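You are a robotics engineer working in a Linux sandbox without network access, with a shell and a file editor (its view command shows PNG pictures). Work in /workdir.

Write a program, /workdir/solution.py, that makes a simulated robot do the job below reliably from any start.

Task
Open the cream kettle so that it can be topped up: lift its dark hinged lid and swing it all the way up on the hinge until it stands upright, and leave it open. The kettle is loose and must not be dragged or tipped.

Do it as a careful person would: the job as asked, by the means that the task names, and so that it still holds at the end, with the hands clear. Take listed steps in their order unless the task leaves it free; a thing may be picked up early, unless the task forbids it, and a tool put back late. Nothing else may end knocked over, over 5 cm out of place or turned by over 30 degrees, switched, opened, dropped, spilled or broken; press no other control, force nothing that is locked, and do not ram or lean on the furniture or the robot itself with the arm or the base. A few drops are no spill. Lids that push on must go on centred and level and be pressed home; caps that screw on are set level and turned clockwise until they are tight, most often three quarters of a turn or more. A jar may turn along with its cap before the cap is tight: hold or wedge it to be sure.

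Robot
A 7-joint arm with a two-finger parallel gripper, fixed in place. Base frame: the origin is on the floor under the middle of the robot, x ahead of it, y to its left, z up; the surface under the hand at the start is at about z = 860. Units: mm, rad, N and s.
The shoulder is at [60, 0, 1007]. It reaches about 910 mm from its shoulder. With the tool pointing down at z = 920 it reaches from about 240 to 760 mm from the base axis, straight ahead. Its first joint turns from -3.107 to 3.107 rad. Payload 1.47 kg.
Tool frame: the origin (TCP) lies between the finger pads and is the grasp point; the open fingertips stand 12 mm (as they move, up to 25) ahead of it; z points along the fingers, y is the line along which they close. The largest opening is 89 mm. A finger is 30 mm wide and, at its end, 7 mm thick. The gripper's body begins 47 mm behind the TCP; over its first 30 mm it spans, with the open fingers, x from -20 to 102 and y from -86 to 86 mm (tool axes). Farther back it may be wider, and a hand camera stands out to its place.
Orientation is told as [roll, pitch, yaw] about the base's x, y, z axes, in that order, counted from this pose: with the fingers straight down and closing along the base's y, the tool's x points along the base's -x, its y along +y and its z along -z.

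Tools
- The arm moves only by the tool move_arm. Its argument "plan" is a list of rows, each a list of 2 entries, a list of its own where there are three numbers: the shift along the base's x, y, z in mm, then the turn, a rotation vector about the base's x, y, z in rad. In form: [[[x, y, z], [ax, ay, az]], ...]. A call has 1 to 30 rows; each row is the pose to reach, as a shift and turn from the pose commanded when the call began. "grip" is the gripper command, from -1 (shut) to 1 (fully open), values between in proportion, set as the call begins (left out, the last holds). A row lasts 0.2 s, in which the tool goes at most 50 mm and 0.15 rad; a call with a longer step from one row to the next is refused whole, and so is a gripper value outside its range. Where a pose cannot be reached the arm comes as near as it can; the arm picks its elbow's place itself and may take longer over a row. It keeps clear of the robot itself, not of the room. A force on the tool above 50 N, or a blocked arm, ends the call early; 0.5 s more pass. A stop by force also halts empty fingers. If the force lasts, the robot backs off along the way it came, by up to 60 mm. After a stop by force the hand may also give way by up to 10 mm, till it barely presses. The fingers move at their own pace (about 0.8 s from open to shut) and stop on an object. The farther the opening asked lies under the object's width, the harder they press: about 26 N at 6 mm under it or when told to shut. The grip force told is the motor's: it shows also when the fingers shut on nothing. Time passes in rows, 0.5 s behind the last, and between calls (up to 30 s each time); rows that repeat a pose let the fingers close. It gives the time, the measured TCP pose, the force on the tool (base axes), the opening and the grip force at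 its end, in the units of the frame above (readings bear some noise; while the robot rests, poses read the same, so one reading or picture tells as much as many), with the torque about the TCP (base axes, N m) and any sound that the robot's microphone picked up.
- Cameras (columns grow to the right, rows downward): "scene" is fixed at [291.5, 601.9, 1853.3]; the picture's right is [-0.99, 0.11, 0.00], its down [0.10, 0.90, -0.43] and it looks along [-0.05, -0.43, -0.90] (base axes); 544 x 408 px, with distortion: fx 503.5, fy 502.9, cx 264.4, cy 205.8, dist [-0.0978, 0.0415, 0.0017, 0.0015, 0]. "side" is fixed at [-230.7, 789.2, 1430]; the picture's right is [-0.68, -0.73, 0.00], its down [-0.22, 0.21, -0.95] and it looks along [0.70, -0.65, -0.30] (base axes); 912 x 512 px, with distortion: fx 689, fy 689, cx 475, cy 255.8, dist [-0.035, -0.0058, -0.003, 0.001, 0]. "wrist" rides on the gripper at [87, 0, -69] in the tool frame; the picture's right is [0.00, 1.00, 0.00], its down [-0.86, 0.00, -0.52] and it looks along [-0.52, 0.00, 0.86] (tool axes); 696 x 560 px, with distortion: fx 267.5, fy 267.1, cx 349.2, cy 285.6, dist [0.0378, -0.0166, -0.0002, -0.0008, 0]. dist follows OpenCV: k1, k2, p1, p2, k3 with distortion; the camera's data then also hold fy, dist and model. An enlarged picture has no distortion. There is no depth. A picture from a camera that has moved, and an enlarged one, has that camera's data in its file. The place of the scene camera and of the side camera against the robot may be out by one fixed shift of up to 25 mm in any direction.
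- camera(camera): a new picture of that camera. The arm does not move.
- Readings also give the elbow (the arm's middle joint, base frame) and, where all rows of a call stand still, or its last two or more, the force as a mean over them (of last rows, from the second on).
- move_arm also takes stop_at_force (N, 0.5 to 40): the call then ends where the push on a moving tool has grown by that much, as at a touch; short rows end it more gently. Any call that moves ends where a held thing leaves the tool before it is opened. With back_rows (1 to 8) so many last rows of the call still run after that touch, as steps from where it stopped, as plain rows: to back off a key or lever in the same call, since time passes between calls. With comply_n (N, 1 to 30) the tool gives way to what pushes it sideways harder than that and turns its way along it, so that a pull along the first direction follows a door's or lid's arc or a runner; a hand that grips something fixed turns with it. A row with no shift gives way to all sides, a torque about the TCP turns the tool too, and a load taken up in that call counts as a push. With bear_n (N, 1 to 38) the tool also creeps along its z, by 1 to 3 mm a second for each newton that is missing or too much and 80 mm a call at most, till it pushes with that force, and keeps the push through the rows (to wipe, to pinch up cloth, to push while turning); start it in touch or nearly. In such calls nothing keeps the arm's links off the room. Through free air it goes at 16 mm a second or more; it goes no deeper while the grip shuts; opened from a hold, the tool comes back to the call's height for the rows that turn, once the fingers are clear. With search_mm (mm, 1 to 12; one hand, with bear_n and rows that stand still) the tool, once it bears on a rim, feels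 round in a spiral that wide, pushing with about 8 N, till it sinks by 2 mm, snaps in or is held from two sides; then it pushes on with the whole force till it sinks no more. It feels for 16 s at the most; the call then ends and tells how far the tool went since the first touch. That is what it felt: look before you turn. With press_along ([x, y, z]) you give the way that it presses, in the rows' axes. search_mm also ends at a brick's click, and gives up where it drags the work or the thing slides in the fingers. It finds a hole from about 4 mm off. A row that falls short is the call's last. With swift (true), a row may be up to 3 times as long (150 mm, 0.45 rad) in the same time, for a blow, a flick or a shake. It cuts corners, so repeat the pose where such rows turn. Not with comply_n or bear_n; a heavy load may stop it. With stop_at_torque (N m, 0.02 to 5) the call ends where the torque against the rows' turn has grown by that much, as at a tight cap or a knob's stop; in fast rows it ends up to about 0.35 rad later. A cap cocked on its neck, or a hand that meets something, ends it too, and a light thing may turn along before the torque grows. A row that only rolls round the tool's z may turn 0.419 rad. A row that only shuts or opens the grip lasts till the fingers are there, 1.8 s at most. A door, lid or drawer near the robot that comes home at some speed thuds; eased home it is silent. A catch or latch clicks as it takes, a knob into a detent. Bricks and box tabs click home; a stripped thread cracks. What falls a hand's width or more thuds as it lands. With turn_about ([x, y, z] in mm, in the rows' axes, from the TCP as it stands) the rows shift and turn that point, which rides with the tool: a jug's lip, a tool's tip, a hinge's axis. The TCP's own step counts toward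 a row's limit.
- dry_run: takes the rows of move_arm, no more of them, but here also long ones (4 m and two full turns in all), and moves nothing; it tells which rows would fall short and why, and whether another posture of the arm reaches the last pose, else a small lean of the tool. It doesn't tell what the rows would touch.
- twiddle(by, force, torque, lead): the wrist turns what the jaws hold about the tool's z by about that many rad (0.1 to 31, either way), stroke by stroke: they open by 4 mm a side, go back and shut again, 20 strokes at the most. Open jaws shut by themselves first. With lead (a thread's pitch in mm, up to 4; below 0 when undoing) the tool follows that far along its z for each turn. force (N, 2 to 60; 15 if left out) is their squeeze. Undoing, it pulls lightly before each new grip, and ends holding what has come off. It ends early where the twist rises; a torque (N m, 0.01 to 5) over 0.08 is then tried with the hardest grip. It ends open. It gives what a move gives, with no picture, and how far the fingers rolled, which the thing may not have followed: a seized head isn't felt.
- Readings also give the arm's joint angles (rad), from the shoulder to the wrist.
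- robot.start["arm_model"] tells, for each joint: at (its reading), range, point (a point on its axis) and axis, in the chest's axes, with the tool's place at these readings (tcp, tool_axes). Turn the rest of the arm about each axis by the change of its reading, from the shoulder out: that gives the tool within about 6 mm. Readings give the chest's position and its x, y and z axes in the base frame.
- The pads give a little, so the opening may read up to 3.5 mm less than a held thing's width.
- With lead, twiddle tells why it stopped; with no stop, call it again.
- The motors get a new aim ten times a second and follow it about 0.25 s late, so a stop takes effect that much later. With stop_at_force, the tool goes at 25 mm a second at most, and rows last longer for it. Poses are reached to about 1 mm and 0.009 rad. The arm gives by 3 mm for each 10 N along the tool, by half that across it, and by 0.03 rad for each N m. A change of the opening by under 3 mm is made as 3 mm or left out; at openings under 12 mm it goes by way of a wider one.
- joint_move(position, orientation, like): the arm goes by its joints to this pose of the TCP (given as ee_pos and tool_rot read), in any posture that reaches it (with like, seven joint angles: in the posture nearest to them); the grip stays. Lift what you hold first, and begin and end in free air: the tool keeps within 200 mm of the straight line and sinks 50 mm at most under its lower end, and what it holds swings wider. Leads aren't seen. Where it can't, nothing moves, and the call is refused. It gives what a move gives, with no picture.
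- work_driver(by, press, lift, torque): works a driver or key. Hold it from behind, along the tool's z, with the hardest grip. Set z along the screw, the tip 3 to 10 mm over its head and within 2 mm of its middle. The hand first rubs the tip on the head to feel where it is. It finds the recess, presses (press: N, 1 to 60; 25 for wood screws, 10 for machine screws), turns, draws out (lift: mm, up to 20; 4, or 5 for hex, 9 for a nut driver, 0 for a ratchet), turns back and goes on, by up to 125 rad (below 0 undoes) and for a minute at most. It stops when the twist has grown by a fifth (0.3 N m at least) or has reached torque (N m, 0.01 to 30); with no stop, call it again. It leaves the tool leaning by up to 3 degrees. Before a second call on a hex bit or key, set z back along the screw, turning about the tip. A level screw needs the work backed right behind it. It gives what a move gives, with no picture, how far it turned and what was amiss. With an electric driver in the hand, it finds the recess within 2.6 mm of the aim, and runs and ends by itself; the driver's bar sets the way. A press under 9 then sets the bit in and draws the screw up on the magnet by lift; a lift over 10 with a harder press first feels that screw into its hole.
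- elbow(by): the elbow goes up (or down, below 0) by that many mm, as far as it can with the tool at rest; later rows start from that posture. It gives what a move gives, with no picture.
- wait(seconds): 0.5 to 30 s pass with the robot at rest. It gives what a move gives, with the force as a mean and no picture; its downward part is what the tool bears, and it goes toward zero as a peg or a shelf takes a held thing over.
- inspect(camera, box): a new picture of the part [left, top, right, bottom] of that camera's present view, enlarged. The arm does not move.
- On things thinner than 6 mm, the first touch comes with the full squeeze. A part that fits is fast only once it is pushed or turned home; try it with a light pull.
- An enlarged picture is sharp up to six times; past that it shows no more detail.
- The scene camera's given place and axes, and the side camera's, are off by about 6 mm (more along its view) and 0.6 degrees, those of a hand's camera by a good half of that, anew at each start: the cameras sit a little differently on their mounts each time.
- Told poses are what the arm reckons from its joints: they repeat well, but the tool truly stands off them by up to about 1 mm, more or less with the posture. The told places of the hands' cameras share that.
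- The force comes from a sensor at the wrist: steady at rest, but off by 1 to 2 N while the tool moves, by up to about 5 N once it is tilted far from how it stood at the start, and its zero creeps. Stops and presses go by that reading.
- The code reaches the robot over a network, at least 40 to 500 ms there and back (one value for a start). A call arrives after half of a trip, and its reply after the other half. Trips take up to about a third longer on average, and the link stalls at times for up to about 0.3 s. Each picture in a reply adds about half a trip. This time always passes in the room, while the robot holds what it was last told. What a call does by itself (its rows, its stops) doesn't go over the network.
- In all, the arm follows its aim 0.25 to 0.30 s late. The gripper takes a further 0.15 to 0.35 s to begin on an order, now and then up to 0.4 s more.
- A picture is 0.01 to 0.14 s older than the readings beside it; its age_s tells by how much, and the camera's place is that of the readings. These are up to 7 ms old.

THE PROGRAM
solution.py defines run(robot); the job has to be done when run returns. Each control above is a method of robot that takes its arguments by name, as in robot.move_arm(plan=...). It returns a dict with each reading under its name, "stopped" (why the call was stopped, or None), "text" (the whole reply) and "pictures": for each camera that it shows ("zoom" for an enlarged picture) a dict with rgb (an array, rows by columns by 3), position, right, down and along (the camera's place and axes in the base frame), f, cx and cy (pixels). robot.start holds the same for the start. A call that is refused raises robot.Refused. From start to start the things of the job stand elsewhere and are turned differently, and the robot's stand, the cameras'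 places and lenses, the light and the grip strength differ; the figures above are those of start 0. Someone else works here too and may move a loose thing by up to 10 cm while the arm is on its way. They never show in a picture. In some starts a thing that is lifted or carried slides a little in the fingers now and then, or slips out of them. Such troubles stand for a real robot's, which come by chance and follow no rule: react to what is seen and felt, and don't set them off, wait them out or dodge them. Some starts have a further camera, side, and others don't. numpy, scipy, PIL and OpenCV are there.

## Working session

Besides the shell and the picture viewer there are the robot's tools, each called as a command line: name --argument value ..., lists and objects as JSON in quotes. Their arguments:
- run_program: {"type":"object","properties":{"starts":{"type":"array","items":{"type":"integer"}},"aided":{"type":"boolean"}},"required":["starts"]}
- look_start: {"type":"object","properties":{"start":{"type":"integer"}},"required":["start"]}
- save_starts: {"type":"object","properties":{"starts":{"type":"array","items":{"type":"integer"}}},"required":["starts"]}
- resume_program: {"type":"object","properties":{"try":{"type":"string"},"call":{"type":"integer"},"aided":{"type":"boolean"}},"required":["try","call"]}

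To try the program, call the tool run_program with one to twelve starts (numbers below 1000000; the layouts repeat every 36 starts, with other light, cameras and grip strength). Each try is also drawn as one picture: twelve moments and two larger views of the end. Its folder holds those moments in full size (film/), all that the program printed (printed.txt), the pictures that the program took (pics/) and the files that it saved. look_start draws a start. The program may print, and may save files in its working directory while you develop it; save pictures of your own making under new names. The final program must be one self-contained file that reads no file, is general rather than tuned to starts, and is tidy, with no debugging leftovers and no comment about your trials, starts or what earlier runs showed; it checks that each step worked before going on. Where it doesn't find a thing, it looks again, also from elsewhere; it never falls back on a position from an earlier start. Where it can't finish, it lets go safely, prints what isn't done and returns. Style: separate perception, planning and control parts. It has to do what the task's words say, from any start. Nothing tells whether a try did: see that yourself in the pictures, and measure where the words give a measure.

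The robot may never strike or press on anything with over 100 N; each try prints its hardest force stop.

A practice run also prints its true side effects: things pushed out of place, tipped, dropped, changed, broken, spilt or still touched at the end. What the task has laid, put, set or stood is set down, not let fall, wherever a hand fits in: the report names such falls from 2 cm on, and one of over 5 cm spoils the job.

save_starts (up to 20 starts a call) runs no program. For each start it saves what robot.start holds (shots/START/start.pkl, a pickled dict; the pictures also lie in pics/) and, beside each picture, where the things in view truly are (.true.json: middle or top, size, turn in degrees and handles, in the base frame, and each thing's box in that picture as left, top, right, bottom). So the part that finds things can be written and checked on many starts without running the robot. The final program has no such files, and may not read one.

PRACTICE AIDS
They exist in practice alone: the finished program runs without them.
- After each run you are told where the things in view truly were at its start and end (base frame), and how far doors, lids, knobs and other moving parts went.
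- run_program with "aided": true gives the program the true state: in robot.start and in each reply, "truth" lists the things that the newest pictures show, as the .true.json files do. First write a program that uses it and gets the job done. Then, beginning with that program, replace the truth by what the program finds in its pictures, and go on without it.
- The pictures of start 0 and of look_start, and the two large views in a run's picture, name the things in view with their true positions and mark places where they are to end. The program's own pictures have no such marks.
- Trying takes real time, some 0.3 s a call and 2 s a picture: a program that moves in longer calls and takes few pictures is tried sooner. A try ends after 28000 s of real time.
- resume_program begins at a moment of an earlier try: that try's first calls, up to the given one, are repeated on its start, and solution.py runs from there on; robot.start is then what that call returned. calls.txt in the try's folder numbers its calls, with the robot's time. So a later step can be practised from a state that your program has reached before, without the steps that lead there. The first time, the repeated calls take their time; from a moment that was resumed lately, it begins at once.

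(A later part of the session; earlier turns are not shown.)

```bash
cd /workdir; cat dev/sol.py
```

```text
"""Open the hinged lid of a loose kettle and leave it standing upright.

Perception fits the outline of a kettle model to the pictures, planning picks a
hold on the lid's knob that the arm can carry round the hinge, and control
makes the moves and checks each one. Units are mm, rad and N; poses are 4x4.
"""
from collections import namedtuple
from itertools import product

import cv2
import numpy as np
from scipy.ndimage import maximum_filter
from scipy.spatial import ConvexHull
from scipy.spatial.transform import Rotation

# =============================================================================
# Geometry of the kettle and the hand
# =============================================================================

DEG = np.pi / 180
FINGERS_DOWN = np.diag([-1.0, 1.0, -1.0, 1.0])


def shifted(shift):
    pose = np.eye(4)
    pose[:3, 3] = shift
    return pose


def turned(rotvec):
    pose = np.eye(4)
    pose[:3, :3] = Rotation.from_rotvec(rotvec).as_matrix()
    return pose


def carry(pose, points):
    return np.asarray(points) @ pose[:3, :3].T + pose[:3, 3]


def unit(vectors):
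    return vectors / np.maximum(np.linalg.norm(vectors, axis=-1, keepdims=True), 1e-9)


def step_between(start, end):
    """Shift and rotation vector, in base axes, from one pose to another."""
    turn = Rotation.from_matrix(end[:3, :3] @ start[:3, :3].T).as_rotvec()
    return end[:3, 3] - start[:3, 3], turn


class Solid:
    """A convex part. Its tone is "dark", "cream" or None (no dependable colour)."""

    def __init__(self, points, tone=None, on_lid=False):
        hull = ConvexHull(points)
        self.corners = hull.points[hull.vertices]
        self.middle = self.corners.mean(0)
        self.radius = np.linalg.norm(self.corners - self.middle, axis=1).max()
        faces = np.unique(hull.equations.round(5), axis=0)
        self.normals, self.offsets = faces[:, :3], faces[:, 3]
        self.tone, self.on_lid = tone, on_lid

    def gap(self, points, limit):
        """A lower bound on the distance to the nearest of the points, up to limit."""
        near = points[np.linalg.norm(points - self.middle, axis=1) < self.radius + limit]
        return (near @ self.normals.T + self.offsets).max(1).min(initial=limit)

    def entry(self, eye, targets, swell=0.0):
        """Where rays enter the part: 0 at the eye, 1 at the target, inf for a miss."""
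        slope = (targets - eye) @ self.normals.T
        along = (swell - self.offsets - self.normals @ eye) / np.where(slope == 0, 1e-9, slope)
        enters = np.where(slope < 0, along, 0).max(1)
        leaves = np.where(slope >= 0, along, np.inf).min(1)
        return np.where(enters < leaves, enters, np.inf)

    def silhouette(self, eye, spacing):
        """Evenly spaced points on the outline seen from eye, and their outward directions."""
        sight = self.middle - eye
        flat = (self.corners - eye) @ np.linalg.svd(sight[None])[2].T
        flat = flat[:, 1:] / flat[:, :1] * np.linalg.norm(sight)
        first = ConvexHull(flat).vertices
        second = np.roll(first, -1)
        ends = np.r_[0, np.cumsum(np.linalg.norm(flat[second] - flat[first], axis=1))]
        stations = np.arange(spacing / 2, ends[-1], spacing)
        side = np.searchsorted(ends, stations) - 1
        share = (stations - ends[side]) / np.diff(ends)[side]
        edge = self.corners[second[side]] - self.corners[first[side]]
        points = self.corners[first[side]] + share[:, None] * edge
        return points, outward_of(points, edge, eye, self.middle)


def outward_of(points, edge, eye, inside):
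    """Directions across an edge and across the line of sight, away from inside."""
    across = unit(np.cross(edge, points - eye))
    return across * np.sign(((points - inside) * across).sum(1, keepdims=True))


def revolve(profile, x=0.0, sides=60):
    """Points of a body turned about an upright axis at x, from (radius, height) pairs."""
    angles = np.linspace(0, 2 * np.pi, sides, endpoint=False)
    return np.array([(x + r * np.cos(a), r * np.sin(a), z) for r, z in profile for a in angles])


def tube(path, depth, width):
    """Point sets of the straight pieces of an oval tube along a path in the xz plane."""
    runs = unit(np.diff(path, axis=0))
    headings = unit(np.vstack([runs[:1], runs[1:] + runs[:-1], runs[-1:]]))
    angles = np.linspace(0, 2 * np.pi, 20, endpoint=False)
    rings = [[(x - depth * dz * np.cos(a), width * np.sin(a), z + depth * dx * np.cos(a))
              for a in angles] for (x, z), (dx, dz) in zip(path, headings)]
    return [near + far for near, far in zip(rings, rings[1:])]


def lid_shape():
    """A shallow dome, cut off straight on the spout's side."""
    dome = revolve([(58.7, 196.0), (58.7, 199.7), (55.7, 202.7), (35, 205.5), (8, 207)])
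    dome[:, 0] = np.minimum(dome[:, 0], 0.729 * np.hypot(dome[:, 0], dome[:, 1]))
    return dome


# Kettle frame: origin under the body's axis, x toward the spout, z up.
HINGE = np.array([-61.5, 0.0, 199.0])
KNOB = np.array([12.8, 0.0, 222.0])
RIM_HEIGHT, RIM_RADIUS, SHUT_HEIGHT = 198.0, 58.0, 227.0
LID_OPEN = 82 * DEG
LID_UPRIGHT = 79 * DEG
KNOB_WIDTHS = (19.0, 29.0)

KNOB_HEAD = Solid(revolve([(7, 217), (11, 219), (12, 222), (11, 225), (8, 226.5)], KNOB[0], 24),
                  "dark", on_lid=True)
LID = Solid(lid_shape(), "dark", on_lid=True)
HINGE_PIN = Solid(revolve([(3.4, -13.8), (3.4, 13.8)], sides=16)[:, [0, 2, 1]] + HINGE, "dark")
MOUTH = Solid(revolve([(56.5, 195), (56.5, 196)]), "dark")
BODY = Solid(revolve([(78.3, 22.5), (69.6, 105), (60.1, 193)]), "cream")
FOOT = Solid(revolve([(78, 0), (78, 16)], sides=36))
SPOUT = Solid([(x, side * y, z) for x, y in [(80, 5), (75, 13), (54, 29), (41, 40)]
               for side in (-1, 1) for z in (193, 196.5)] + [(62, 0, 150)])
HANDLE = [Solid(piece, "dark") for piece in tube(
    [(-55.1, 176.5), (-98.3, 181.0), (-109.7, 175.8), (-117.0, 168.4), (-121.5, 157.9),
     (-125.8, 68.7), (-121.5, 57.8), (-115.9, 50.2), (-106.1, 45.4), (-70.1, 35.5)], 10.7, 11.4)]
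KETTLE_PARTS = [KNOB_HEAD, LID, HINGE_PIN, MOUTH, BODY, FOOT, SPOUT] + HANDLE


class Kettle(namedtuple("Kettle", "x y z yaw lid")):
    """Where the kettle stands and how far its lid is open."""

    def frame(self, on_lid=False):
        body = shifted(self[:3]) @ turned([0, 0, self.yaw])
        if on_lid:
            return body @ shifted(HINGE) @ turned([0, -self.lid, 0]) @ shifted(-HINGE)
        return body

    def with_lid(self, angle):
        return self._replace(lid=angle)

    def knob(self):
        return carry(self.frame(on_lid=True), KNOB)

    def gap(self, points, limit, but=None):
        """How near the points come to the kettle, up to limit, leaving out one part."""
        local = {lid: carry(np.linalg.inv(self.frame(lid)), points) for lid in (False, True)}
        return min(part.gap(local[part.on_lid], limit) for part in KETTLE_PARTS if part is not but)

    def distance_to(self, other):
        """How far the knob or the hinge lies from that of another estimate."""
        here, there = (carry(k.frame(on_lid=True), [KNOB, HINGE]) for k in (self, other))
        return np.linalg.norm(here - there, axis=1).max()


def block(front, back, spacing=9.0):
    """Points on the faces of a tapered block; each end is (x from, x to, y from, y to, z)."""
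    ends = np.array([front, back], float)
    sizes = [np.ptp(ends[:, 0:2]), np.ptp(ends[:, 2:4]), np.ptp(ends[:, 4])]
    grid = np.array(list(product(*(np.linspace(0, 1, int(s / spacing) + 2) for s in sizes))))
    u, v, w = grid[((grid == 0) | (grid == 1)).any(1)].T
    x0, x1, y0, y1, z = (ends[0] + w[:, None] * (ends[1] - ends[0])).T
    return np.column_stack([x0 + u * (x1 - x0), y0 + v * (y1 - y0), z])


def both_sides(*blocks):
    return [points * [1, side, 1] for points in blocks for side in (-1, 1)]


# The hand, in the tool frame.
OPEN_FINGERS = both_sides(block((-15, 15, 44, 52, 12), (-15, 15, 44, 58, -30)),
                          block((-18, 18, 47, 72, -27), (-18, 18, 30, 86, -70)))
SHUT_FINGERS = both_sides(block((-15, 15, 12, 36, 25), (-15, 15, 12, 44, -17), 5.0),
                          block((-18, 18, 15, 60, -15), (-18, 18, 15, 70, -50)))
PALM = block((-21, 21, -40, 40, -45), (-38, 38, -56, 56, -95))
WRIST = block((-38, 38, -56, 56, -95), (-50, 50, -56, 56, -290), 16.0)
HAND_CAMERA = block((70, 115, -20, 20, -55), (35, 115, -20, 20, -135), 12.0)
OPEN_HAND = np.vstack(OPEN_FINGERS + [PALM, WRIST, HAND_CAMERA])
WORKING_HAND = np.vstack([OPEN_HAND] + SHUT_FINGERS)
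HAND_IN_VIEW = [Solid(points) for points in OPEN_FINGERS + [PALM]]

# Straight edges of a fully open finger that the hand camera sees against the room.
FINGER_MIDDLE = np.array([0.0, 48.0, -8.0])
FINGER_EDGES = [((15, 52.0, -1), (15, 52.0, 10), 6), ((15, 48, 11.3), (15, 50.3, 11.3), 3),
                ((12, 44.4, 11.3), (-11, 44.4, 11.3), 10),
                ((-14.5, 44.4, 8), (-14.5, 44.4, -24), 16)]


# =============================================================================
# Perception
# =============================================================================

# Mixes of red, green and blue that rise on leaving a part of the given tone.
CONTRAST = {"dark": (1.0, 0.0, -0.5), "cream": (0.6, 0.0, -1.0)}
OUTLINE_SPACING = {"dark": 3.0, "cream": 8.0}
EDGE_STRENGTH = 14.0
EDGE_NOISE = 0.6
MOUNT_SPREAD = np.array([3.0, 3.0, 3.0, 0.005, 0.005, 0.005])
KETTLE_SPREAD = np.array([40.0, 40.0, 8.0, 0.3, 0.05])

Outline = namedtuple("Outline", "points outward contrast on_lid")
Sighting = namedtuple("Sighting", "kettle matched share doubt")


def join_outlines(pieces):
    return Outline(*(np.concatenate(column) for column in zip(*pieces)))


def sample(image, pixels):
    """Colours at a 2D array of pixel positions."""
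    return cv2.remap(image, pixels.astype(np.float32), None, cv2.INTER_CUBIC,
                     borderMode=cv2.BORDER_REPLICATE)


def camera_pose(picture):
    axes = np.column_stack([picture["right"], picture["down"], picture["along"]])
    return shifted(picture["position"]) @ turned(Rotation.from_matrix(axes).as_rotvec())


class View:
    """A picture with its lens and place. A mount is a small correction to that place."""

    def __init__(self, picture):
        self.image = cv2.GaussianBlur(np.asarray(picture["rgb"], np.float32), (0, 0), 0.6)
        self.told = camera_pose(picture)
        self.focal = np.array([picture["f"], picture.get("fy", picture["f"])])
        self.centre = np.array([picture["cx"], picture["cy"]])
        self.distortion = picture.get("dist", np.zeros(5))
        self.mount = np.zeros(6)
        self.mount_certainty = np.diag(MOUNT_SPREAD ** -2)
        self.tool = None

    def pose(self, mount=None):
        mount = self.mount if mount is None else mount
        return self.told @ shifted(mount[:3]) @ turned(mount[3:])

    def pixels(self, points, mount=None):
        local = carry(np.linalg.inv(self.pose(mount)), points)
        depth = np.maximum(local[..., 2], 1.0)
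        x, y = local[..., 0] / depth, local[..., 1] / depth
        k1, k2, p1, p2, k3 = self.distortion
        r2 = np.minimum(x * x + y * y, 3.0)
        gain = 1 + r2 * (k1 + r2 * (k2 + r2 * k3))
        bent = np.stack([x * gain + 2 * p1 * x * y + p2 * (r2 + 2 * x * x),
                         y * gain + 2 * p2 * x * y + p1 * (r2 + 2 * y * y)], axis=-1)
        return self.centre + self.focal * bent

    def shows(self, pixels):
        height, width = self.image.shape[:2]
        return ((pixels > 3) & (pixels < [width - 4, height - 4])).all(-1)

    def find_edges(self, pixels, normals, contrast, reach):
        """Offsets along the normals to the strongest fitting edge, and where there is one."""
        offsets = np.arange(-reach - 1, reach + 1.01, 0.25)
        lines = pixels[:, None] + offsets[:, None] * normals[:, None]
        sideways = normals[:, None, ::-1] * [-1, 1]
        colours = np.mean([sample(self.image, lines + s * sideways) for s in (-1.5, 0, 1.5)], 0)
        profile = (colours * contrast[:, None]).sum(2)
        rise, offsets = profile[:, 8:] - profile[:, :-8], offsets[4:-4]
        peak = rise.argmax(1)
        inner = np.clip(peak, 1, len(offsets) - 2)
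        before, top, after = (rise[np.arange(len(rise)), inner + k] for k in (-1, 0, 1))
        fraction = 0.5 * (before - after) / np.minimum(before - 2 * top + after, -1e-6)
        found = (peak == inner) & (top > EDGE_STRENGTH)
        return offsets[inner] + 0.25 * np.clip(fraction, -1, 1), found


def fit_outline(view, trace, project, guess, certainty, reaches):
    """Pull a model onto a picture's edges by robust least squares, coarse to fine.

    trace(state) gives the model's outline and project(state, outline, margin) its
    pixels. Returns the state, its information matrix, and which of the outline's
    points lie on an edge.
    """
    state, information, matched = guess.copy(), certainty, np.zeros(1, bool)
    nudges = 1e-3 * np.diag(np.diag(certainty) ** -0.5)
    for reach in reaches:
        outline = trace(state)
        if len(outline.points) < 12:
            return state, certainty, np.zeros(1, bool)
        pixels = project(state, outline, 0.0)
        normals = unit(project(state, outline, 0.5) - pixels)
        offsets, found = view.find_edges(pixels, normals, outline.contrast, reach)
        slopes = np.column_stack([
            ((project(state + nudge, outline, 0.0) - pixels) * normals).sum(1) / nudge.sum()
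            for nudge in nudges])
        change = np.zeros_like(state)
        for tolerance in np.geomspace(reach, reach / 5, 6):
            weights = found / (1 + ((slopes @ change - offsets) / tolerance) ** 2)
            weighted = slopes.T * weights / max(EDGE_NOISE, reach / 3) ** 2
            information = weighted @ slopes + certainty
            change = np.linalg.solve(information, weighted @ offsets + certainty @ (guess - state))
        state = state + change
        matched = found & (np.abs(slopes @ change - offsets) < 1.2)
    return state, information, matched


def fit_mount(view):
    """The hand camera's true seat, from the open fingers in a view posed in the tool frame."""
    eye, pieces = view.told[:3, 3], []
    for (first, last, count), side in product(FINGER_EDGES, ([1, -1, 1], [1, 1, 1])):
        points = np.linspace(first, last, count) * side
        outward = outward_of(points, points[-1] - points[0], eye, FINGER_MIDDLE * side)
        pieces.append((points, outward, [CONTRAST["dark"]] * count, [False] * count))
    fingers = join_outlines(pieces)

    def project(mount, outline, margin):
        return view.pixels(outline.points + margin * outline.outward, mount)

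    mount, certainty, matched = fit_outline(view, lambda _: fingers, project, view.mount,
                                            view.mount_certainty, (22, 12, 6, 3, 2))
    return (mount, certainty) if matched.mean() > 0.5 else (view.mount, view.mount_certainty)


def kettle_outline(view, kettle, mount=None):
    """The kettle's edges that this view shows against a background of another tone."""
< truncated lines 331-548 >
......, 0]
            step /= np.maximum(1, np.abs(step).max(1, keepdims=True) / 0.3)
            joints = np.clip(joints + step, self.lowest + JOINT_MARGIN, self.highest - JOINT_MARGIN)
        reached = np.linalg.norm(error, axis=1) * LENGTH_SCALE < 1.0
        return joints, reached * np.linalg.svd(effect, compute_uv=False)[:, -1]

    def link_points(self, joints):
        """Points along the middle of the links, from the elbow to the hand."""
        places = self.forward(joints)[1][:, 3:]
        return np.linspace(places[:, :-1], places[:, 1:], 8).reshape(-1, 3)


class Planner:
    """Chooses how to take the knob, and how to get to it and away again."""

    def __init__(self, start):
        self.arm = Kinematics(start)

    def plans(self, kettle, joints):
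        """Plans that reach and keep clear through the whole job, best first."""
        job = stages(kettle)
        grasps, postures, freedom = self.follow_job(job)
        costs = self.costs(kettle, joints, grasps, postures, freedom)
        for i in np.argsort(costs):
            if freedom[i] > 0.04 and self.job_is_clear(job, grasps[i], postures[i]):
                lookout = self.lookout(kettle, grasps[i], joints, postures[i, 0])
                if lookout:
                    yield Plan(grasps[i], *lookout)

    def follow_job(self, job):
        """Postures through the job for every grasp, from several seeds each."""
        wrists = list(product((1.5, -0.5), (-2.2, 0.0, 2.2)))
        grasps = all_grasps()
        targets = np.array([[grasp.pose(*stage) for grasp in grasps] * len(wrists) for stage in job])
        joints = np.repeat([(0, 0.2, 0, 1.3, 0) + wrist for wrist in wrists], len(grasps), axis=0)
        toward = (targets[0] @ [0, 0, -250, 1])[:, :3] - self.arm.shoulder
        joints[:, 0] = np.arctan2(toward[:, 1], toward[:, 0])
        joints, freedom = self.arm.solve(joints, targets[0], 25)
        postures = []
        for stage_targets in targets:
            joints, stage_freedom = self.arm.solve(joints, stage_targets, 8)
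            freedom = np.minimum(freedom, stage_freedom)
            postures.append(joints)
        return grasps * len(wrists), np.stack(postures, 1), freedom

    def costs(self, kettle, joints, grasps, postures, freedom):
        """Favour a supple arm, a wrist well above the table's other things and an easy hold."""
        wrists = self.arm.forward(postures.reshape(-1, 7))[1][:, 5].reshape(len(grasps), -1, 3)
        beyond = (np.linalg.norm((wrists - self.arm.shoulder)[..., :2], axis=2)
                  - np.linalg.norm((kettle.knob() - self.arm.shoulder)[:2]))
        low = np.maximum(kettle.z + 420 - wrists[..., 2], 0) / 200
        exposure = (low ** 2 * (0.4 + np.clip(1 + beyond / 200, 0, 2))).max(1)
        to_limit = np.minimum(postures - self.arm.lowest, self.arm.highest - postures).min((1, 2))
        _, tilt_shut, tilt_open = np.transpose(grasps)
        return (12 * np.maximum(0.25 - freedom, 0) + exposure + 2 * np.maximum(0.5 - to_limit, 0)
                + 0.5 * np.abs(np.diff(postures, axis=1)).max((1, 2))
                + 0.5 * np.abs(tilt_shut - 30 * DEG) + 0.8 * np.abs(tilt_open - tilt_shut)
                + 0.03 * np.abs(postures[:, 0] - joints).max(1))

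    def job_is_clear(self, job, grasp, postures):
        links = self.arm.link_points(postures)
        if links[:, 2].min() < job[0][0].z + 130:
            return False
        for (kettle, back), joints in zip(job, postures):
            pose = grasp.pose(kettle, back)
            for points, room in [(carry(pose, WORKING_HAND), 2.5), (carry(pose, PALM), 6.0),
                                 (carry(pose, np.vstack([WRIST, HAND_CAMERA])), 12.0),
                                 (self.arm.link_points(joints[None]), 85.0)]:
                if kettle.gap(points, room, but=KNOB_HEAD) < room:
                    return False
        return True

    def lookout(self, kettle, grasp, joints_now, joints_near):
        """A pose and posture to look from, with the whole hand higher than the shut kettle."""
        inward = unit((self.arm.shoulder - kettle.knob()) * [1, 1, 0])
        for headroom, nearer in product((30, 70, 110), (0, 60, 120, 180)):
            pose = grasp.pose(kettle, STAND_OFF + 15)
            rise = max(0, kettle.z + SHUT_HEIGHT + headroom - carry(pose, OPEN_HAND)[:, 2].min())
            pose = shifted(nearer * inward + [0, 0, rise]) @ pose
            joints, freedom = self.arm.solve(joints_near[None], pose[None], 12)
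            if freedom[0] > 0.06 and self.way_is_clear(kettle, joints_now, joints[0]):
                return pose, joints[0]
        return None

    def way_is_clear(self, kettle, first, last):
        """Whether a joint move stays high and off the kettle."""
        postures = np.linspace(first, last, 25)
        hands = [carry(pose, OPEN_HAND) for pose in self.arm.forward(postures)[0]]
        floor = min(kettle.z + SHUT_HEIGHT + 20, hands[0][:, 2].min() - 5)
        return (min(hand[:, 2].min() for hand in hands) >= floor
                and all(kettle.gap(hand, 20.0) >= 20.0 for hand in hands)
                and kettle.gap(self.arm.link_points(postures), 90.0) >= 90.0)

    def ways_out(self, kettle, pose):
        """Ends of straight moves that take the hand well away from the kettle, best first."""
        hand = carry(pose, OPEN_HAND)
        room = kettle.gap(hand, 22.0) - 2
        moves = np.vstack([revolve([(130, 10), (110, 60), (60, 100), (60, 10), (45, 45)], sides=8),
                           [0, 0, 110], [0, 0, 50]])
        moves = sorted(moves, key=lambda move: -kettle.gap(hand + move, 110.0) - 0.4 * move[2])
        for move in moves:
            if all(kettle.gap(hand + s * move, room) >= room for s in np.linspace(0.1, 1, 10)):
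                yield shifted(move) @ pose

    def survey_poses(self, table_height):
        """High poses near the robot, from which the hand camera looks out over the table."""
        foot = shifted([*self.arm.shoulder[:2], table_height])
        return [foot @ turned([0, 0, bearing * DEG]) @ shifted([380, 0, 450])
                @ turned([0, -25 * DEG, 0]) @ turned([0, 0, -35 * DEG]) @ FINGERS_DOWN
                for bearing in (60, 10, 100, -40)]


# =============================================================================
# Control
# =============================================================================

TABLE_HEIGHT = 860.0
ATTEMPTS = 8


class Setback(Exception):
    """A step did not work out; the job is taken up again from a fresh look."""


def tool_pose(reading):
    turn = Rotation.from_euler("xyz", reading["tool_rot"]).as_rotvec()
    return shifted(reading["ee_pos"]) @ turned(turn) @ FINGERS_DOWN


class Hand:
    """Moves the tool through poses in the base frame and checks that it arrives."""

    def __init__(self, robot):
        self.robot = robot
        self.reading = robot.start
        self.pose = tool_pose(robot.start)

    def joints(self):
        return np.array(self.reading["joint angles"])

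    def force(self):
        return np.array(self.reading.get("mean force", self.reading["force"]))

    def rows(self, poses):
        return [[part.tolist() for part in step_between(self.pose, pose)] for pose in poses]

    def can_reach(self, poses):
        return "would fall short" not in self.robot.dry_run(plan=self.rows(poses))["text"]

    def follow(self, poses, pace=20.0, rest=0, **options):
        """Go straight from pose to pose, pace mm a row, and stand still for rest rows."""
        path = []
        for start, end in zip([self.pose] + poses, poses):
            shift, turn = step_between(start, end)
            count = int(max(np.linalg.norm(shift) / pace, np.linalg.norm(turn) / 0.1)) + 1
            for share in np.arange(1, count + 1) / count:
                path.append(shifted(start[:3, 3] + share * shift) @ turned(share * turn)
                            @ shifted(-start[:3, 3]) @ start)
        path += [path[-1]] * rest
        for first in range(0, len(path), 30):
            part = path[first:first + 30]
            self.confirm(self.robot.move_arm(plan=self.rows(part), **options), part[-1])

    def travel(self, pose, **options):
        angles = Rotation.from_matrix((pose @ FINGERS_DOWN)[:3, :3]).as_euler("xyz")
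        self.confirm(self.robot.joint_move(position=pose[:3, 3].tolist(),
                                           orientation=angles.tolist(), **options), pose)
        self.reading = self.robot.wait(seconds=0.5)

    def set_grip(self, grip):
        self.reading = self.robot.move_arm(plan=self.rows([self.pose] * 4), grip=grip)

    def open(self):
        for _ in range(3):
            if self.reading["grip_width"] > 87:
                return
            self.set_grip(1.0)
        raise Setback("the fingers do not open")

    def confirm(self, reading, target):
        self.reading, self.pose = reading, target
        shift, turn = step_between(tool_pose(reading), target)
        if reading["stopped"] or np.linalg.norm(shift) > 6 or np.linalg.norm(turn) > 0.06:
            self.pose = tool_pose(reading)
            raise Setback(reading["stopped"] or "the arm fell short of its pose")


class LidOpener:
    """Carries out the job step by step."""

    def __init__(self, robot):
        self.robot = robot
        self.hand = Hand(robot)
        self.planner = Planner(robot.start)
        self.eyes = Eyes(robot.start["pictures"]["wrist"], self.hand.pose, TABLE_HEIGHT)
        self.room_cameras = [name for name in ("scene", "side") if name in robot.start["pictures"]]
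        self.kettle = None
        self.at_kettle = False
        self.unusable = []

    def run(self):
        """True once the lid is seen upright with the hand clear of it."""
        for attempt in range(ATTEMPTS + 1):
            self.locate()
            if self.kettle.lid >= LID_UPRIGHT:
                return True
            if attempt < ATTEMPTS:
                try:
                    grasp = self.go_to_lookout()
                    self.take_knob(grasp)
                    self.raise_lid(grasp)
                except (Setback, self.robot.Refused) as trouble:
                    print(f"Starting over: {trouble}")
                self.let_go()
        return False

    def look(self, camera):
        """Update the kettle from a new picture; False if that does not show it."""
        view = self.eyes.view(camera, self.robot.camera(camera=camera)["pictures"][camera])
        sighting = self.eyes.find(view, self.kettle)
        if view.tool is not None:
            self.hand.pose = view.tool
        if sighting:
            self.kettle = sighting.kettle
        return sighting is not None

    def locate(self):
        """Find the kettle with any camera, moving the arm for other views if need be."""
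        cameras = ["wrist"] + self.room_cameras
        if any(map(self.look, cameras)):
            return
        self.kettle = None
        for pose in self.planner.survey_poses(TABLE_HEIGHT):
            try:
                self.hand.travel(pose)
            except self.robot.Refused:
                continue
            if any(map(self.look, cameras)):
                return
        raise Setback("the kettle is not to be seen")

    def look_closely(self, tolerance):
        before = self.kettle
        if not self.look("wrist"):
            raise Setback("the hand camera does not show the kettle")
        if self.kettle.distance_to(before) > tolerance:
            raise Setback("the kettle is not where it was last seen")

    def go_to_lookout(self):
        """Go above the kettle, in a posture from which the whole job is in reach."""
        for plan in self.planner.plans(self.kettle, self.hand.joints()):
            if plan.grasp in self.unusable:
                continue
            try:
                self.hand.travel(plan.lookout, like=plan.joints.tolist())
            except self.robot.Refused:
                continue
            self.look_closely(tolerance=35.0)
            if self.hand.can_reach([plan.grasp.pose(*stage) for stage in stages(self.kettle, 18)]):
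                return plan.grasp
            self.unusable.append(plan.grasp)
            raise Setback("the arm cannot follow the lid from this posture")
        raise Setback("no hold on the knob is in reach")

    def take_knob(self, grasp):
        self.hand.follow([grasp.pose(self.kettle, STAND_OFF)], stop_at_force=5)
        self.at_kettle = True
        self.hand.follow([grasp.pose(self.kettle, 25.0)], rest=1, stop_at_force=4)
        self.look_closely(tolerance=10.0)
        self.hand.follow([grasp.pose(self.kettle)], pace=4.0, rest=1, stop_at_force=4)
        self.look_closely(tolerance=5.0)
        self.hand.follow([grasp.pose(self.kettle)], rest=1)
        self.hand.set_grip(-1.0)
        self.check_hold()

    def holds_knob(self):
        return KNOB_WIDTHS[0] < self.hand.reading["grip_width"] < KNOB_WIDTHS[1]

    def check_hold(self):
        if not self.holds_knob():
            raise Setback("the knob is not between the fingers")

    def swing(self, grasp, angle, **options):
        self.hand.follow(grasp.swing(self.kettle, angle), rest=4, **options)
        self.kettle = self.kettle.with_lid(angle)
        self.check_hold()

    def raise_lid(self, grasp):
        """Swing the lid up, and feel for its stop in small steps: little force tips the kettle."""
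        if self.kettle.lid < 8 * DEG:
            self.swing(grasp, 8 * DEG, pace=1.5, stop_at_force=9)
        self.swing(grasp, LID_OPEN - OVERSWING, stop_at_force=15)
        to_spout = self.kettle.frame()[:3, 0]
        pushes = [self.hand.force() @ to_spout]
        while self.kettle.lid < LID_OPEN + OVERSWING - 0.5 * DEG:
            self.swing(grasp, self.kettle.lid + DEG)
            push = self.hand.force() @ to_spout
            if push > np.median(pushes) + 1.5:
                self.swing(grasp, self.kettle.lid - 0.5 * DEG)
                return
            pushes.append(push)

    def let_go(self):
        """Open the fingers, back out along them, and move well away from the kettle."""
        self.hand.open()
        if not self.at_kettle:
            return
        for back in (STAND_OFF, STAND_OFF / 2):
            pose = self.hand.pose @ shifted([0, 0, -back])
            if self.hand.can_reach([pose]):
                self.hand.follow([pose], pace=10.0)
                break
        for pose in self.planner.ways_out(self.kettle, self.hand.pose):
            if self.hand.can_reach([pose]):
                self.hand.follow([pose], rest=1)
                break
        self.at_kettle = False


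def run(robot):
    opener = LidOpener(robot)
    try:
        done = opener.run()
    except (Setback, robot.Refused) as trouble:
        print(f"Giving up: {trouble}")
        done = False
    print("The kettle's lid stands open." if done else "Not done: the kettle's lid is not seen open.")
```

```bash
cd /workdir; cat dev/harness.py; ls runs; ls runs/009_start0
```

```text
# ---- development harness ----
import pickle as _pk, time as _t
_run=run
def run(robot):
    log=[]; looks=[]
    class P:
        start=robot.start; Refused=robot.Refused
        def __getattr__(s,n):
            def f(**kw):
                try: r=getattr(robot,n)(**kw)
                except robot.Refused as e: print('REFUSED',n,e); raise
                log.append((n,kw,r))
                if n=='dry_run' and 'short' in r['text'] and len(kw['plan'])>1: print(r['text'][:300])
                return r
            return f
    _find=Eyes.find
    def find(self,view,expected=None):
        s=_find(self,view,expected); looks.append((len(log)-1,expected and tuple(expected),s and (tuple(s.kettle),)+tuple(s[1:])))
        print(' look',log[-1][1].get('camera') if log else 'start','None' if s is None else '%.1f %.1f %.1f yaw %.1f lid %.1f n%d sh%.2f d%.1f'%(*s.kettle[:3],s.kettle.yaw/DEG,s.kettle.lid/DEG,*s[1:4]))
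        return s
    Eyes.find=find
    _sw=LidOpener.swing; fs=[]
    def swing(self,grasp,angle,**kw):
        _sw(self,grasp,angle,**kw); fs.append('%.0f:%.1f,%.1f,%.1f'%(angle/DEG,*(self.hand.force()@self.kettle.frame()[:3,:3])))
    LidOpener.swing=swing
    _tk=LidOpener.take_knob
    def tk(self,grasp):
        print(' grasp',np.round(np.array(grasp)/DEG)); _tk(self,grasp); fs.append('grip:%.1f,%.1f,%.1f'%tuple(self.hand.force()@self.kettle.frame()[:3,:3]))
    LidOpener.take_knob=tk
    #EXTRA
    try: _run(P())
    finally:
        print(' '.join(fs)); _pk.dump((robot.start,log,looks),open('log.pkl','wb'))
003_start0
004_start0
005_start0
006_start0
006_start2
007_start14
007_start2
007_start20
007_start6
008_start6
009_start0
009_start1
009_start10
009_start11
009_start2
009_start3
009_start4
009_start5
009_start6
009_start7
009_start8
009_start9
calls.txt
film
film.png
log.pkl
pics
printed.txt
solution.py
```

```bash
cd /workdir; sed -n 326,555p dev/sol.py
```

```text
def kettle_outline(view, kettle, mount=None):
    """The kettle's edges that this view shows against a background of another tone."""
    eye = view.pose(mount)[:3, 3]
    to_room = {lid: kettle.frame(lid) for lid in (False, True)}
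    to_part = {lid: np.linalg.inv(frame) for lid, frame in to_room.items()}
    pieces = []
    for part in KETTLE_PARTS:
        if part.tone:
            points, outward = part.silhouette(carry(to_part[part.on_lid], eye),
                                              OUTLINE_SPACING[part.tone])
            pieces.append((points, outward, [CONTRAST[part.tone]] * len(points),
                           [part.on_lid] * len(points)))
    outline = join_outlines(pieces)
    keep = view.shows(view.pixels(outline_in_room(kettle, outline, 0.0)))
    for margin in (0.5, 3.0):
        beside = outline_in_room(kettle, outline, margin)
        entries = np.array([part.entry(carry(to_part[part.on_lid], eye),
                                       carry(to_part[part.on_lid], beside))
                            for part in KETTLE_PARTS])
        before_body = (entries.argmin(0) == KETTLE_PARTS.index(BODY)) & (entries.min(0) > 0.99)
        keep &= np.isinf(entries.min(0)) | before_body
    if view.tool is not None:
        to_tool = np.linalg.inv(view.tool)
        targets = carry(to_tool, outline_in_room(kettle, outline, 0.0))
        for part in HAND_IN_VIEW:
            keep &= np.isinf(part.entry(carry(to_tool, eye), targets, swell=2.0))
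    return Outline(*(column[keep] for column in outline))


def outline_in_room(kettle, outline, margin):
    points = outline.points + margin * outline.outward
    return np.where(outline.on_lid[:, None], carry(kettle.frame(on_lid=True), points),
                    carry(kettle.frame(), points))


def fit_kettle(view, guess):
    """Refine a rough pose of the kettle and tell how well the picture bears it out."""
    def trace(state):
        return kettle_outline(view, Kettle(*state[:5]), state[5:])

    def project(state, outline, margin):
        return view.pixels(outline_in_room(Kettle(*state[:5]), outline, margin), state[5:])

    certainty = np.diag(np.r_[KETTLE_SPREAD ** -2, np.zeros(6)])
    certainty[5:, 5:] = view.mount_certainty
    pixels_per_mm = view.focal[0] / np.linalg.norm(guess.knob() - view.told[:3, 3])
    reaches = [max(2.0, round(mm * pixels_per_mm)) for mm in (14, 9, 5, 2.5, 1, 1)]
    state, information, matched = fit_outline(view, trace, project, np.r_[guess, view.mount],
                                              certainty, reaches)
    doubt = np.sqrt(np.trace(np.linalg.inv(information)[:3, :3]))
    return Sighting(Kettle(*state[:5]), matched.sum(), matched.mean(), doubt)


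def is_convincing(sighting):
    return sighting.matched >= 70 and sighting.share >= 0.6


def best_sighting(view, guesses):
    """The best convincing fit that starts from one of the guesses, or None."""
    sightings = filter(is_convincing, (fit_kettle(view, guess) for guess in guesses))
    return max(sightings, key=lambda s: s.matched * s.share, default=None)


def dark_discs(view, middle, span, count=5):
    """Places within span of middle where a dark disc of the rim's size and height shows."""
    steps = np.arange(-span, span, 6.0)
    places = np.stack(np.meshgrid(steps, steps, [0.0]), axis=-1)[:, :, 0] + middle
    shade = cv2.GaussianBlur(view.image @ np.float32(CONTRAST["dark"]), (0, 0), 1.0)
    shade = np.log(np.maximum(shade, 0) + 25)
    score = np.zeros(places.shape[:2])
    for ring in revolve([(RIM_RADIUS - 9, RIM_HEIGHT), (RIM_RADIUS + 10, RIM_HEIGHT)],
                        sides=16).reshape(2, -1, 3).swapaxes(0, 1):
        inner, outer = (view.pixels(places + offset) for offset in ring)
        rise = np.clip(sample(shade, outer) - sample(shade, inner), -0.5, 1.0)
        score += rise * (view.shows(inner) & view.shows(outer))
    peaks = (score == maximum_filter(score, 11)) & (score > 3)
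    return places[peaks][np.argsort(-score[peaks])[:count]]


def likeliest_heading(view, place, lid):
    """The kettle near a place whose outline separates the picture's tones best."""
    nearby = np.array(list(product(range(-12, 13, 4), range(-12, 13, 4), [0])))
    best, best_score = Kettle(*place, 0.0, lid), -np.inf
    for yaw in np.arange(0, 360, 10) * DEG:
        kettle = Kettle(*place, yaw, lid)
        outline = kettle_outline(view, kettle)
        if len(outline.points) == 0:
            continue
        inner, outer = (
            sample(view.image, view.pixels(outline_in_room(kettle, outline, m) + nearby[:, None]))
            for m in (-7.0, 7.0))
        rise = ((outer - inner) * outline.contrast).sum(2)
        scores = (np.clip(rise / 70, 0, 1) - 0.5).sum(1)
        if scores.max() > best_score:
            best, best_score = Kettle(*(place + nearby[scores.argmax()]), yaw, lid), scores.max()
    return best


def search_kettle(view, middle, span):
    """Look for the kettle, shut or open, standing within span of middle."""
    for place in dark_discs(view, middle, span):
        sighting = best_sighting(view, [likeliest_heading(view, place, lid)
                                        for lid in (0.0, LID_OPEN)])
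        if sighting:
            return sighting
    return None


class Eyes:
    """Finds the kettle in pictures, and keeps the hand camera calibrated on the fingers."""

    def __init__(self, start_picture, start_tool, table_height):
        self.seat = np.linalg.inv(start_tool) @ camera_pose(start_picture)
        self.hand_images = [View(start_picture).image]
        self.table_middle = np.array([300.0, 0.0, table_height])

    def hand_view(self, picture):
        """The fingers keep their place in the picture, so a mean picture shows them best."""
        view, fingers = View(picture), View(picture)
        self.hand_images.append(view.image)
        fingers.image, fingers.told = np.mean(self.hand_images, axis=0), self.seat
        view.mount, view.mount_certainty = fit_mount(fingers)
        view.tool = view.told @ np.linalg.inv(self.seat)
        return view

    def view(self, camera, picture):
        return self.hand_view(picture) if camera == "wrist" else View(picture)

    def find(self, view, expected=None):
        """A sighting of the kettle, tried first where it is expected; None if there is none."""
        if expected is None:
            return search_kettle(view, self.table_middle, 950.0)
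        return (best_sighting(view, [expected.with_lid(0.0), expected.with_lid(LID_OPEN)])
                or search_kettle(view, np.array(expected[:3]), 200.0))


# =============================================================================
# Planning
# =============================================================================

STAND_OFF = 50.0
OVERSWING = 3 * DEG
LENGTH_SCALE = 300.0
JOINT_MARGIN = 0.12

Plan = namedtuple("Plan", "grasp lookout joints")


class Grasp(namedtuple("Grasp", "azimuth tilt_shut tilt_open")):
    """A hold on the knob: the side the hand leans to, and its lean from the lid's normal.

    With equal tilts the hand turns with the lid. With unequal ones the fingers
    close along the hinge, and the knob swivels between the pads on the way.
    """

    def pose(self, kettle, back=0.0):
        """The knob sits near the pads' lowest corner, so that this clears the lid."""
        tilt = self.tilt_shut + (self.tilt_open - self.tilt_shut) * kettle.lid / LID_OPEN
        to_tcp = [7.0 * np.sign(self.tilt_shut + self.tilt_open), 0.0, -17.0 - back]
        return (kettle.frame(on_lid=True) @ shifted(KNOB) @ turned([0, 0, self.azimuth])
                @ turned([0, tilt, 0]) @ FINGERS_DOWN @ shifted(to_tcp))

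    def swing(self, kettle, angle):
        """Poses that take the lid from where it is to the angle."""
        steps = int(abs(angle - kettle.lid) / (3 * DEG)) + 1
        return [self.pose(kettle.with_lid(a)) for a in np.linspace(kettle.lid, angle, steps + 1)[1:]]


def all_grasps():
    tilts = (-24, -12, 0, 12, 24, 36, 48, 60, 70, 80, 90, 100)
    rigid = [(azimuth, tilt, tilt) for azimuth in range(-180, 180, 15) for tilt in tilts]
    from_spout = [(0, shut, end) for shut in (12, 36, 60) for end in (60, 80, 92, 104) if end > shut]
    from_handle = [(180, shut, end) for shut in (24, 36, 48, 60) for end in (-10, 5)]
    return [Grasp(*np.multiply(angles, DEG)) for angles in rigid + from_spout + from_handle]


def stages(kettle, count=7):
    """The job as (kettle, hand's distance from the knob): approach, swing, withdrawal."""
    angles = np.linspace(kettle.lid, LID_OPEN + OVERSWING, count)
    return ([(kettle, STAND_OFF)] + [(kettle.with_lid(a), 0.0) for a in angles]
            + [(kettle.with_lid(LID_OPEN), STAND_OFF)])


class Kinematics:
    """The arm's joints and links; each method takes many postures at once."""

    def __init__(self, start):
        model = start["arm_model"]
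        chest = shifted(start["chest position"])
        chest[:3, :3] = np.transpose(start["chest axes"])
        self.rest = np.array(model["at"])
        self.lowest, self.highest = np.transpose(model["range"])
        self.points, self.tcp = carry(chest, model["point"]), carry(chest, model["tcp"])
        self.axes = np.array(model["axis"]) @ chest[:3, :3].T
        self.tool_axes = chest[:3, :3] @ np.transpose(model["tool_axes"])
        self.shoulder = self.points[0]

    def forward(self, joints):
        """Tool poses, and each joint's place and axis."""
        turn, shift = np.tile(np.eye(3), (len(joints), 1, 1)), np.zeros((len(joints), 3))
        places, axes = [], []
        for point, axis, angles in zip(self.points, self.axes, (joints - self.rest).T):
            places.append(turn @ point + shift)
            axes.append(turn @ axis)
            turn = turn @ Rotation.from_rotvec(np.outer(angles, axis)).as_matrix()
            shift = places[-1] - turn @ point
        poses = np.tile(np.eye(4), (len(joints), 1, 1))
        poses[:, :3, :3], poses[:, :3, 3] = turn @ self.tool_axes, turn @ self.tcp + shift
        return poses, np.stack(places, 1), np.stack(axes, 1)

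    def solve(self, joints, targets, rounds):
        """Postures for the targets, and how freely each can move: 0 where out of reach."""
        for _ in range(rounds):
            poses, places, axes = self.forward(joints)
            turns = Rotation.from_matrix(targets[:, :3, :3] @ poses[:, :3, :3].swapaxes(1, 2))
            error = np.hstack([(targets - poses)[:, :3, 3] / LENGTH_SCALE, turns.as_rotvec()])
            levers = np.cross(axes, poses[:, None, :3, 3] - places) / LENGTH_SCALE
            effect = np.concatenate([levers, axes], axis=2)
            damped = effect.swapaxes(1, 2) @ effect + 0.002 * np.eye(6)
            step = (effect @ np.linalg.solve(damped, error[..., None]))[..., 0]
            step /= np.maximum(1, np.abs(step).max(1, keepdims=True) / 0.3)
            joints = np.clip(joints + step, self.lowest + JOINT_MARGIN, self.highest - JOINT_MARGIN)
        reached = np.linalg.norm(error, axis=1) * LENGTH_SCALE < 1.0
        return joints, reached * np.linalg.svd(effect, compute_uv=False)[:, -1]

    def link_points(self, joints):
        """Points along the middle of the links, from the elbow to the hand."""
        places = self.forward(joints)[1][:, 3:]
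```

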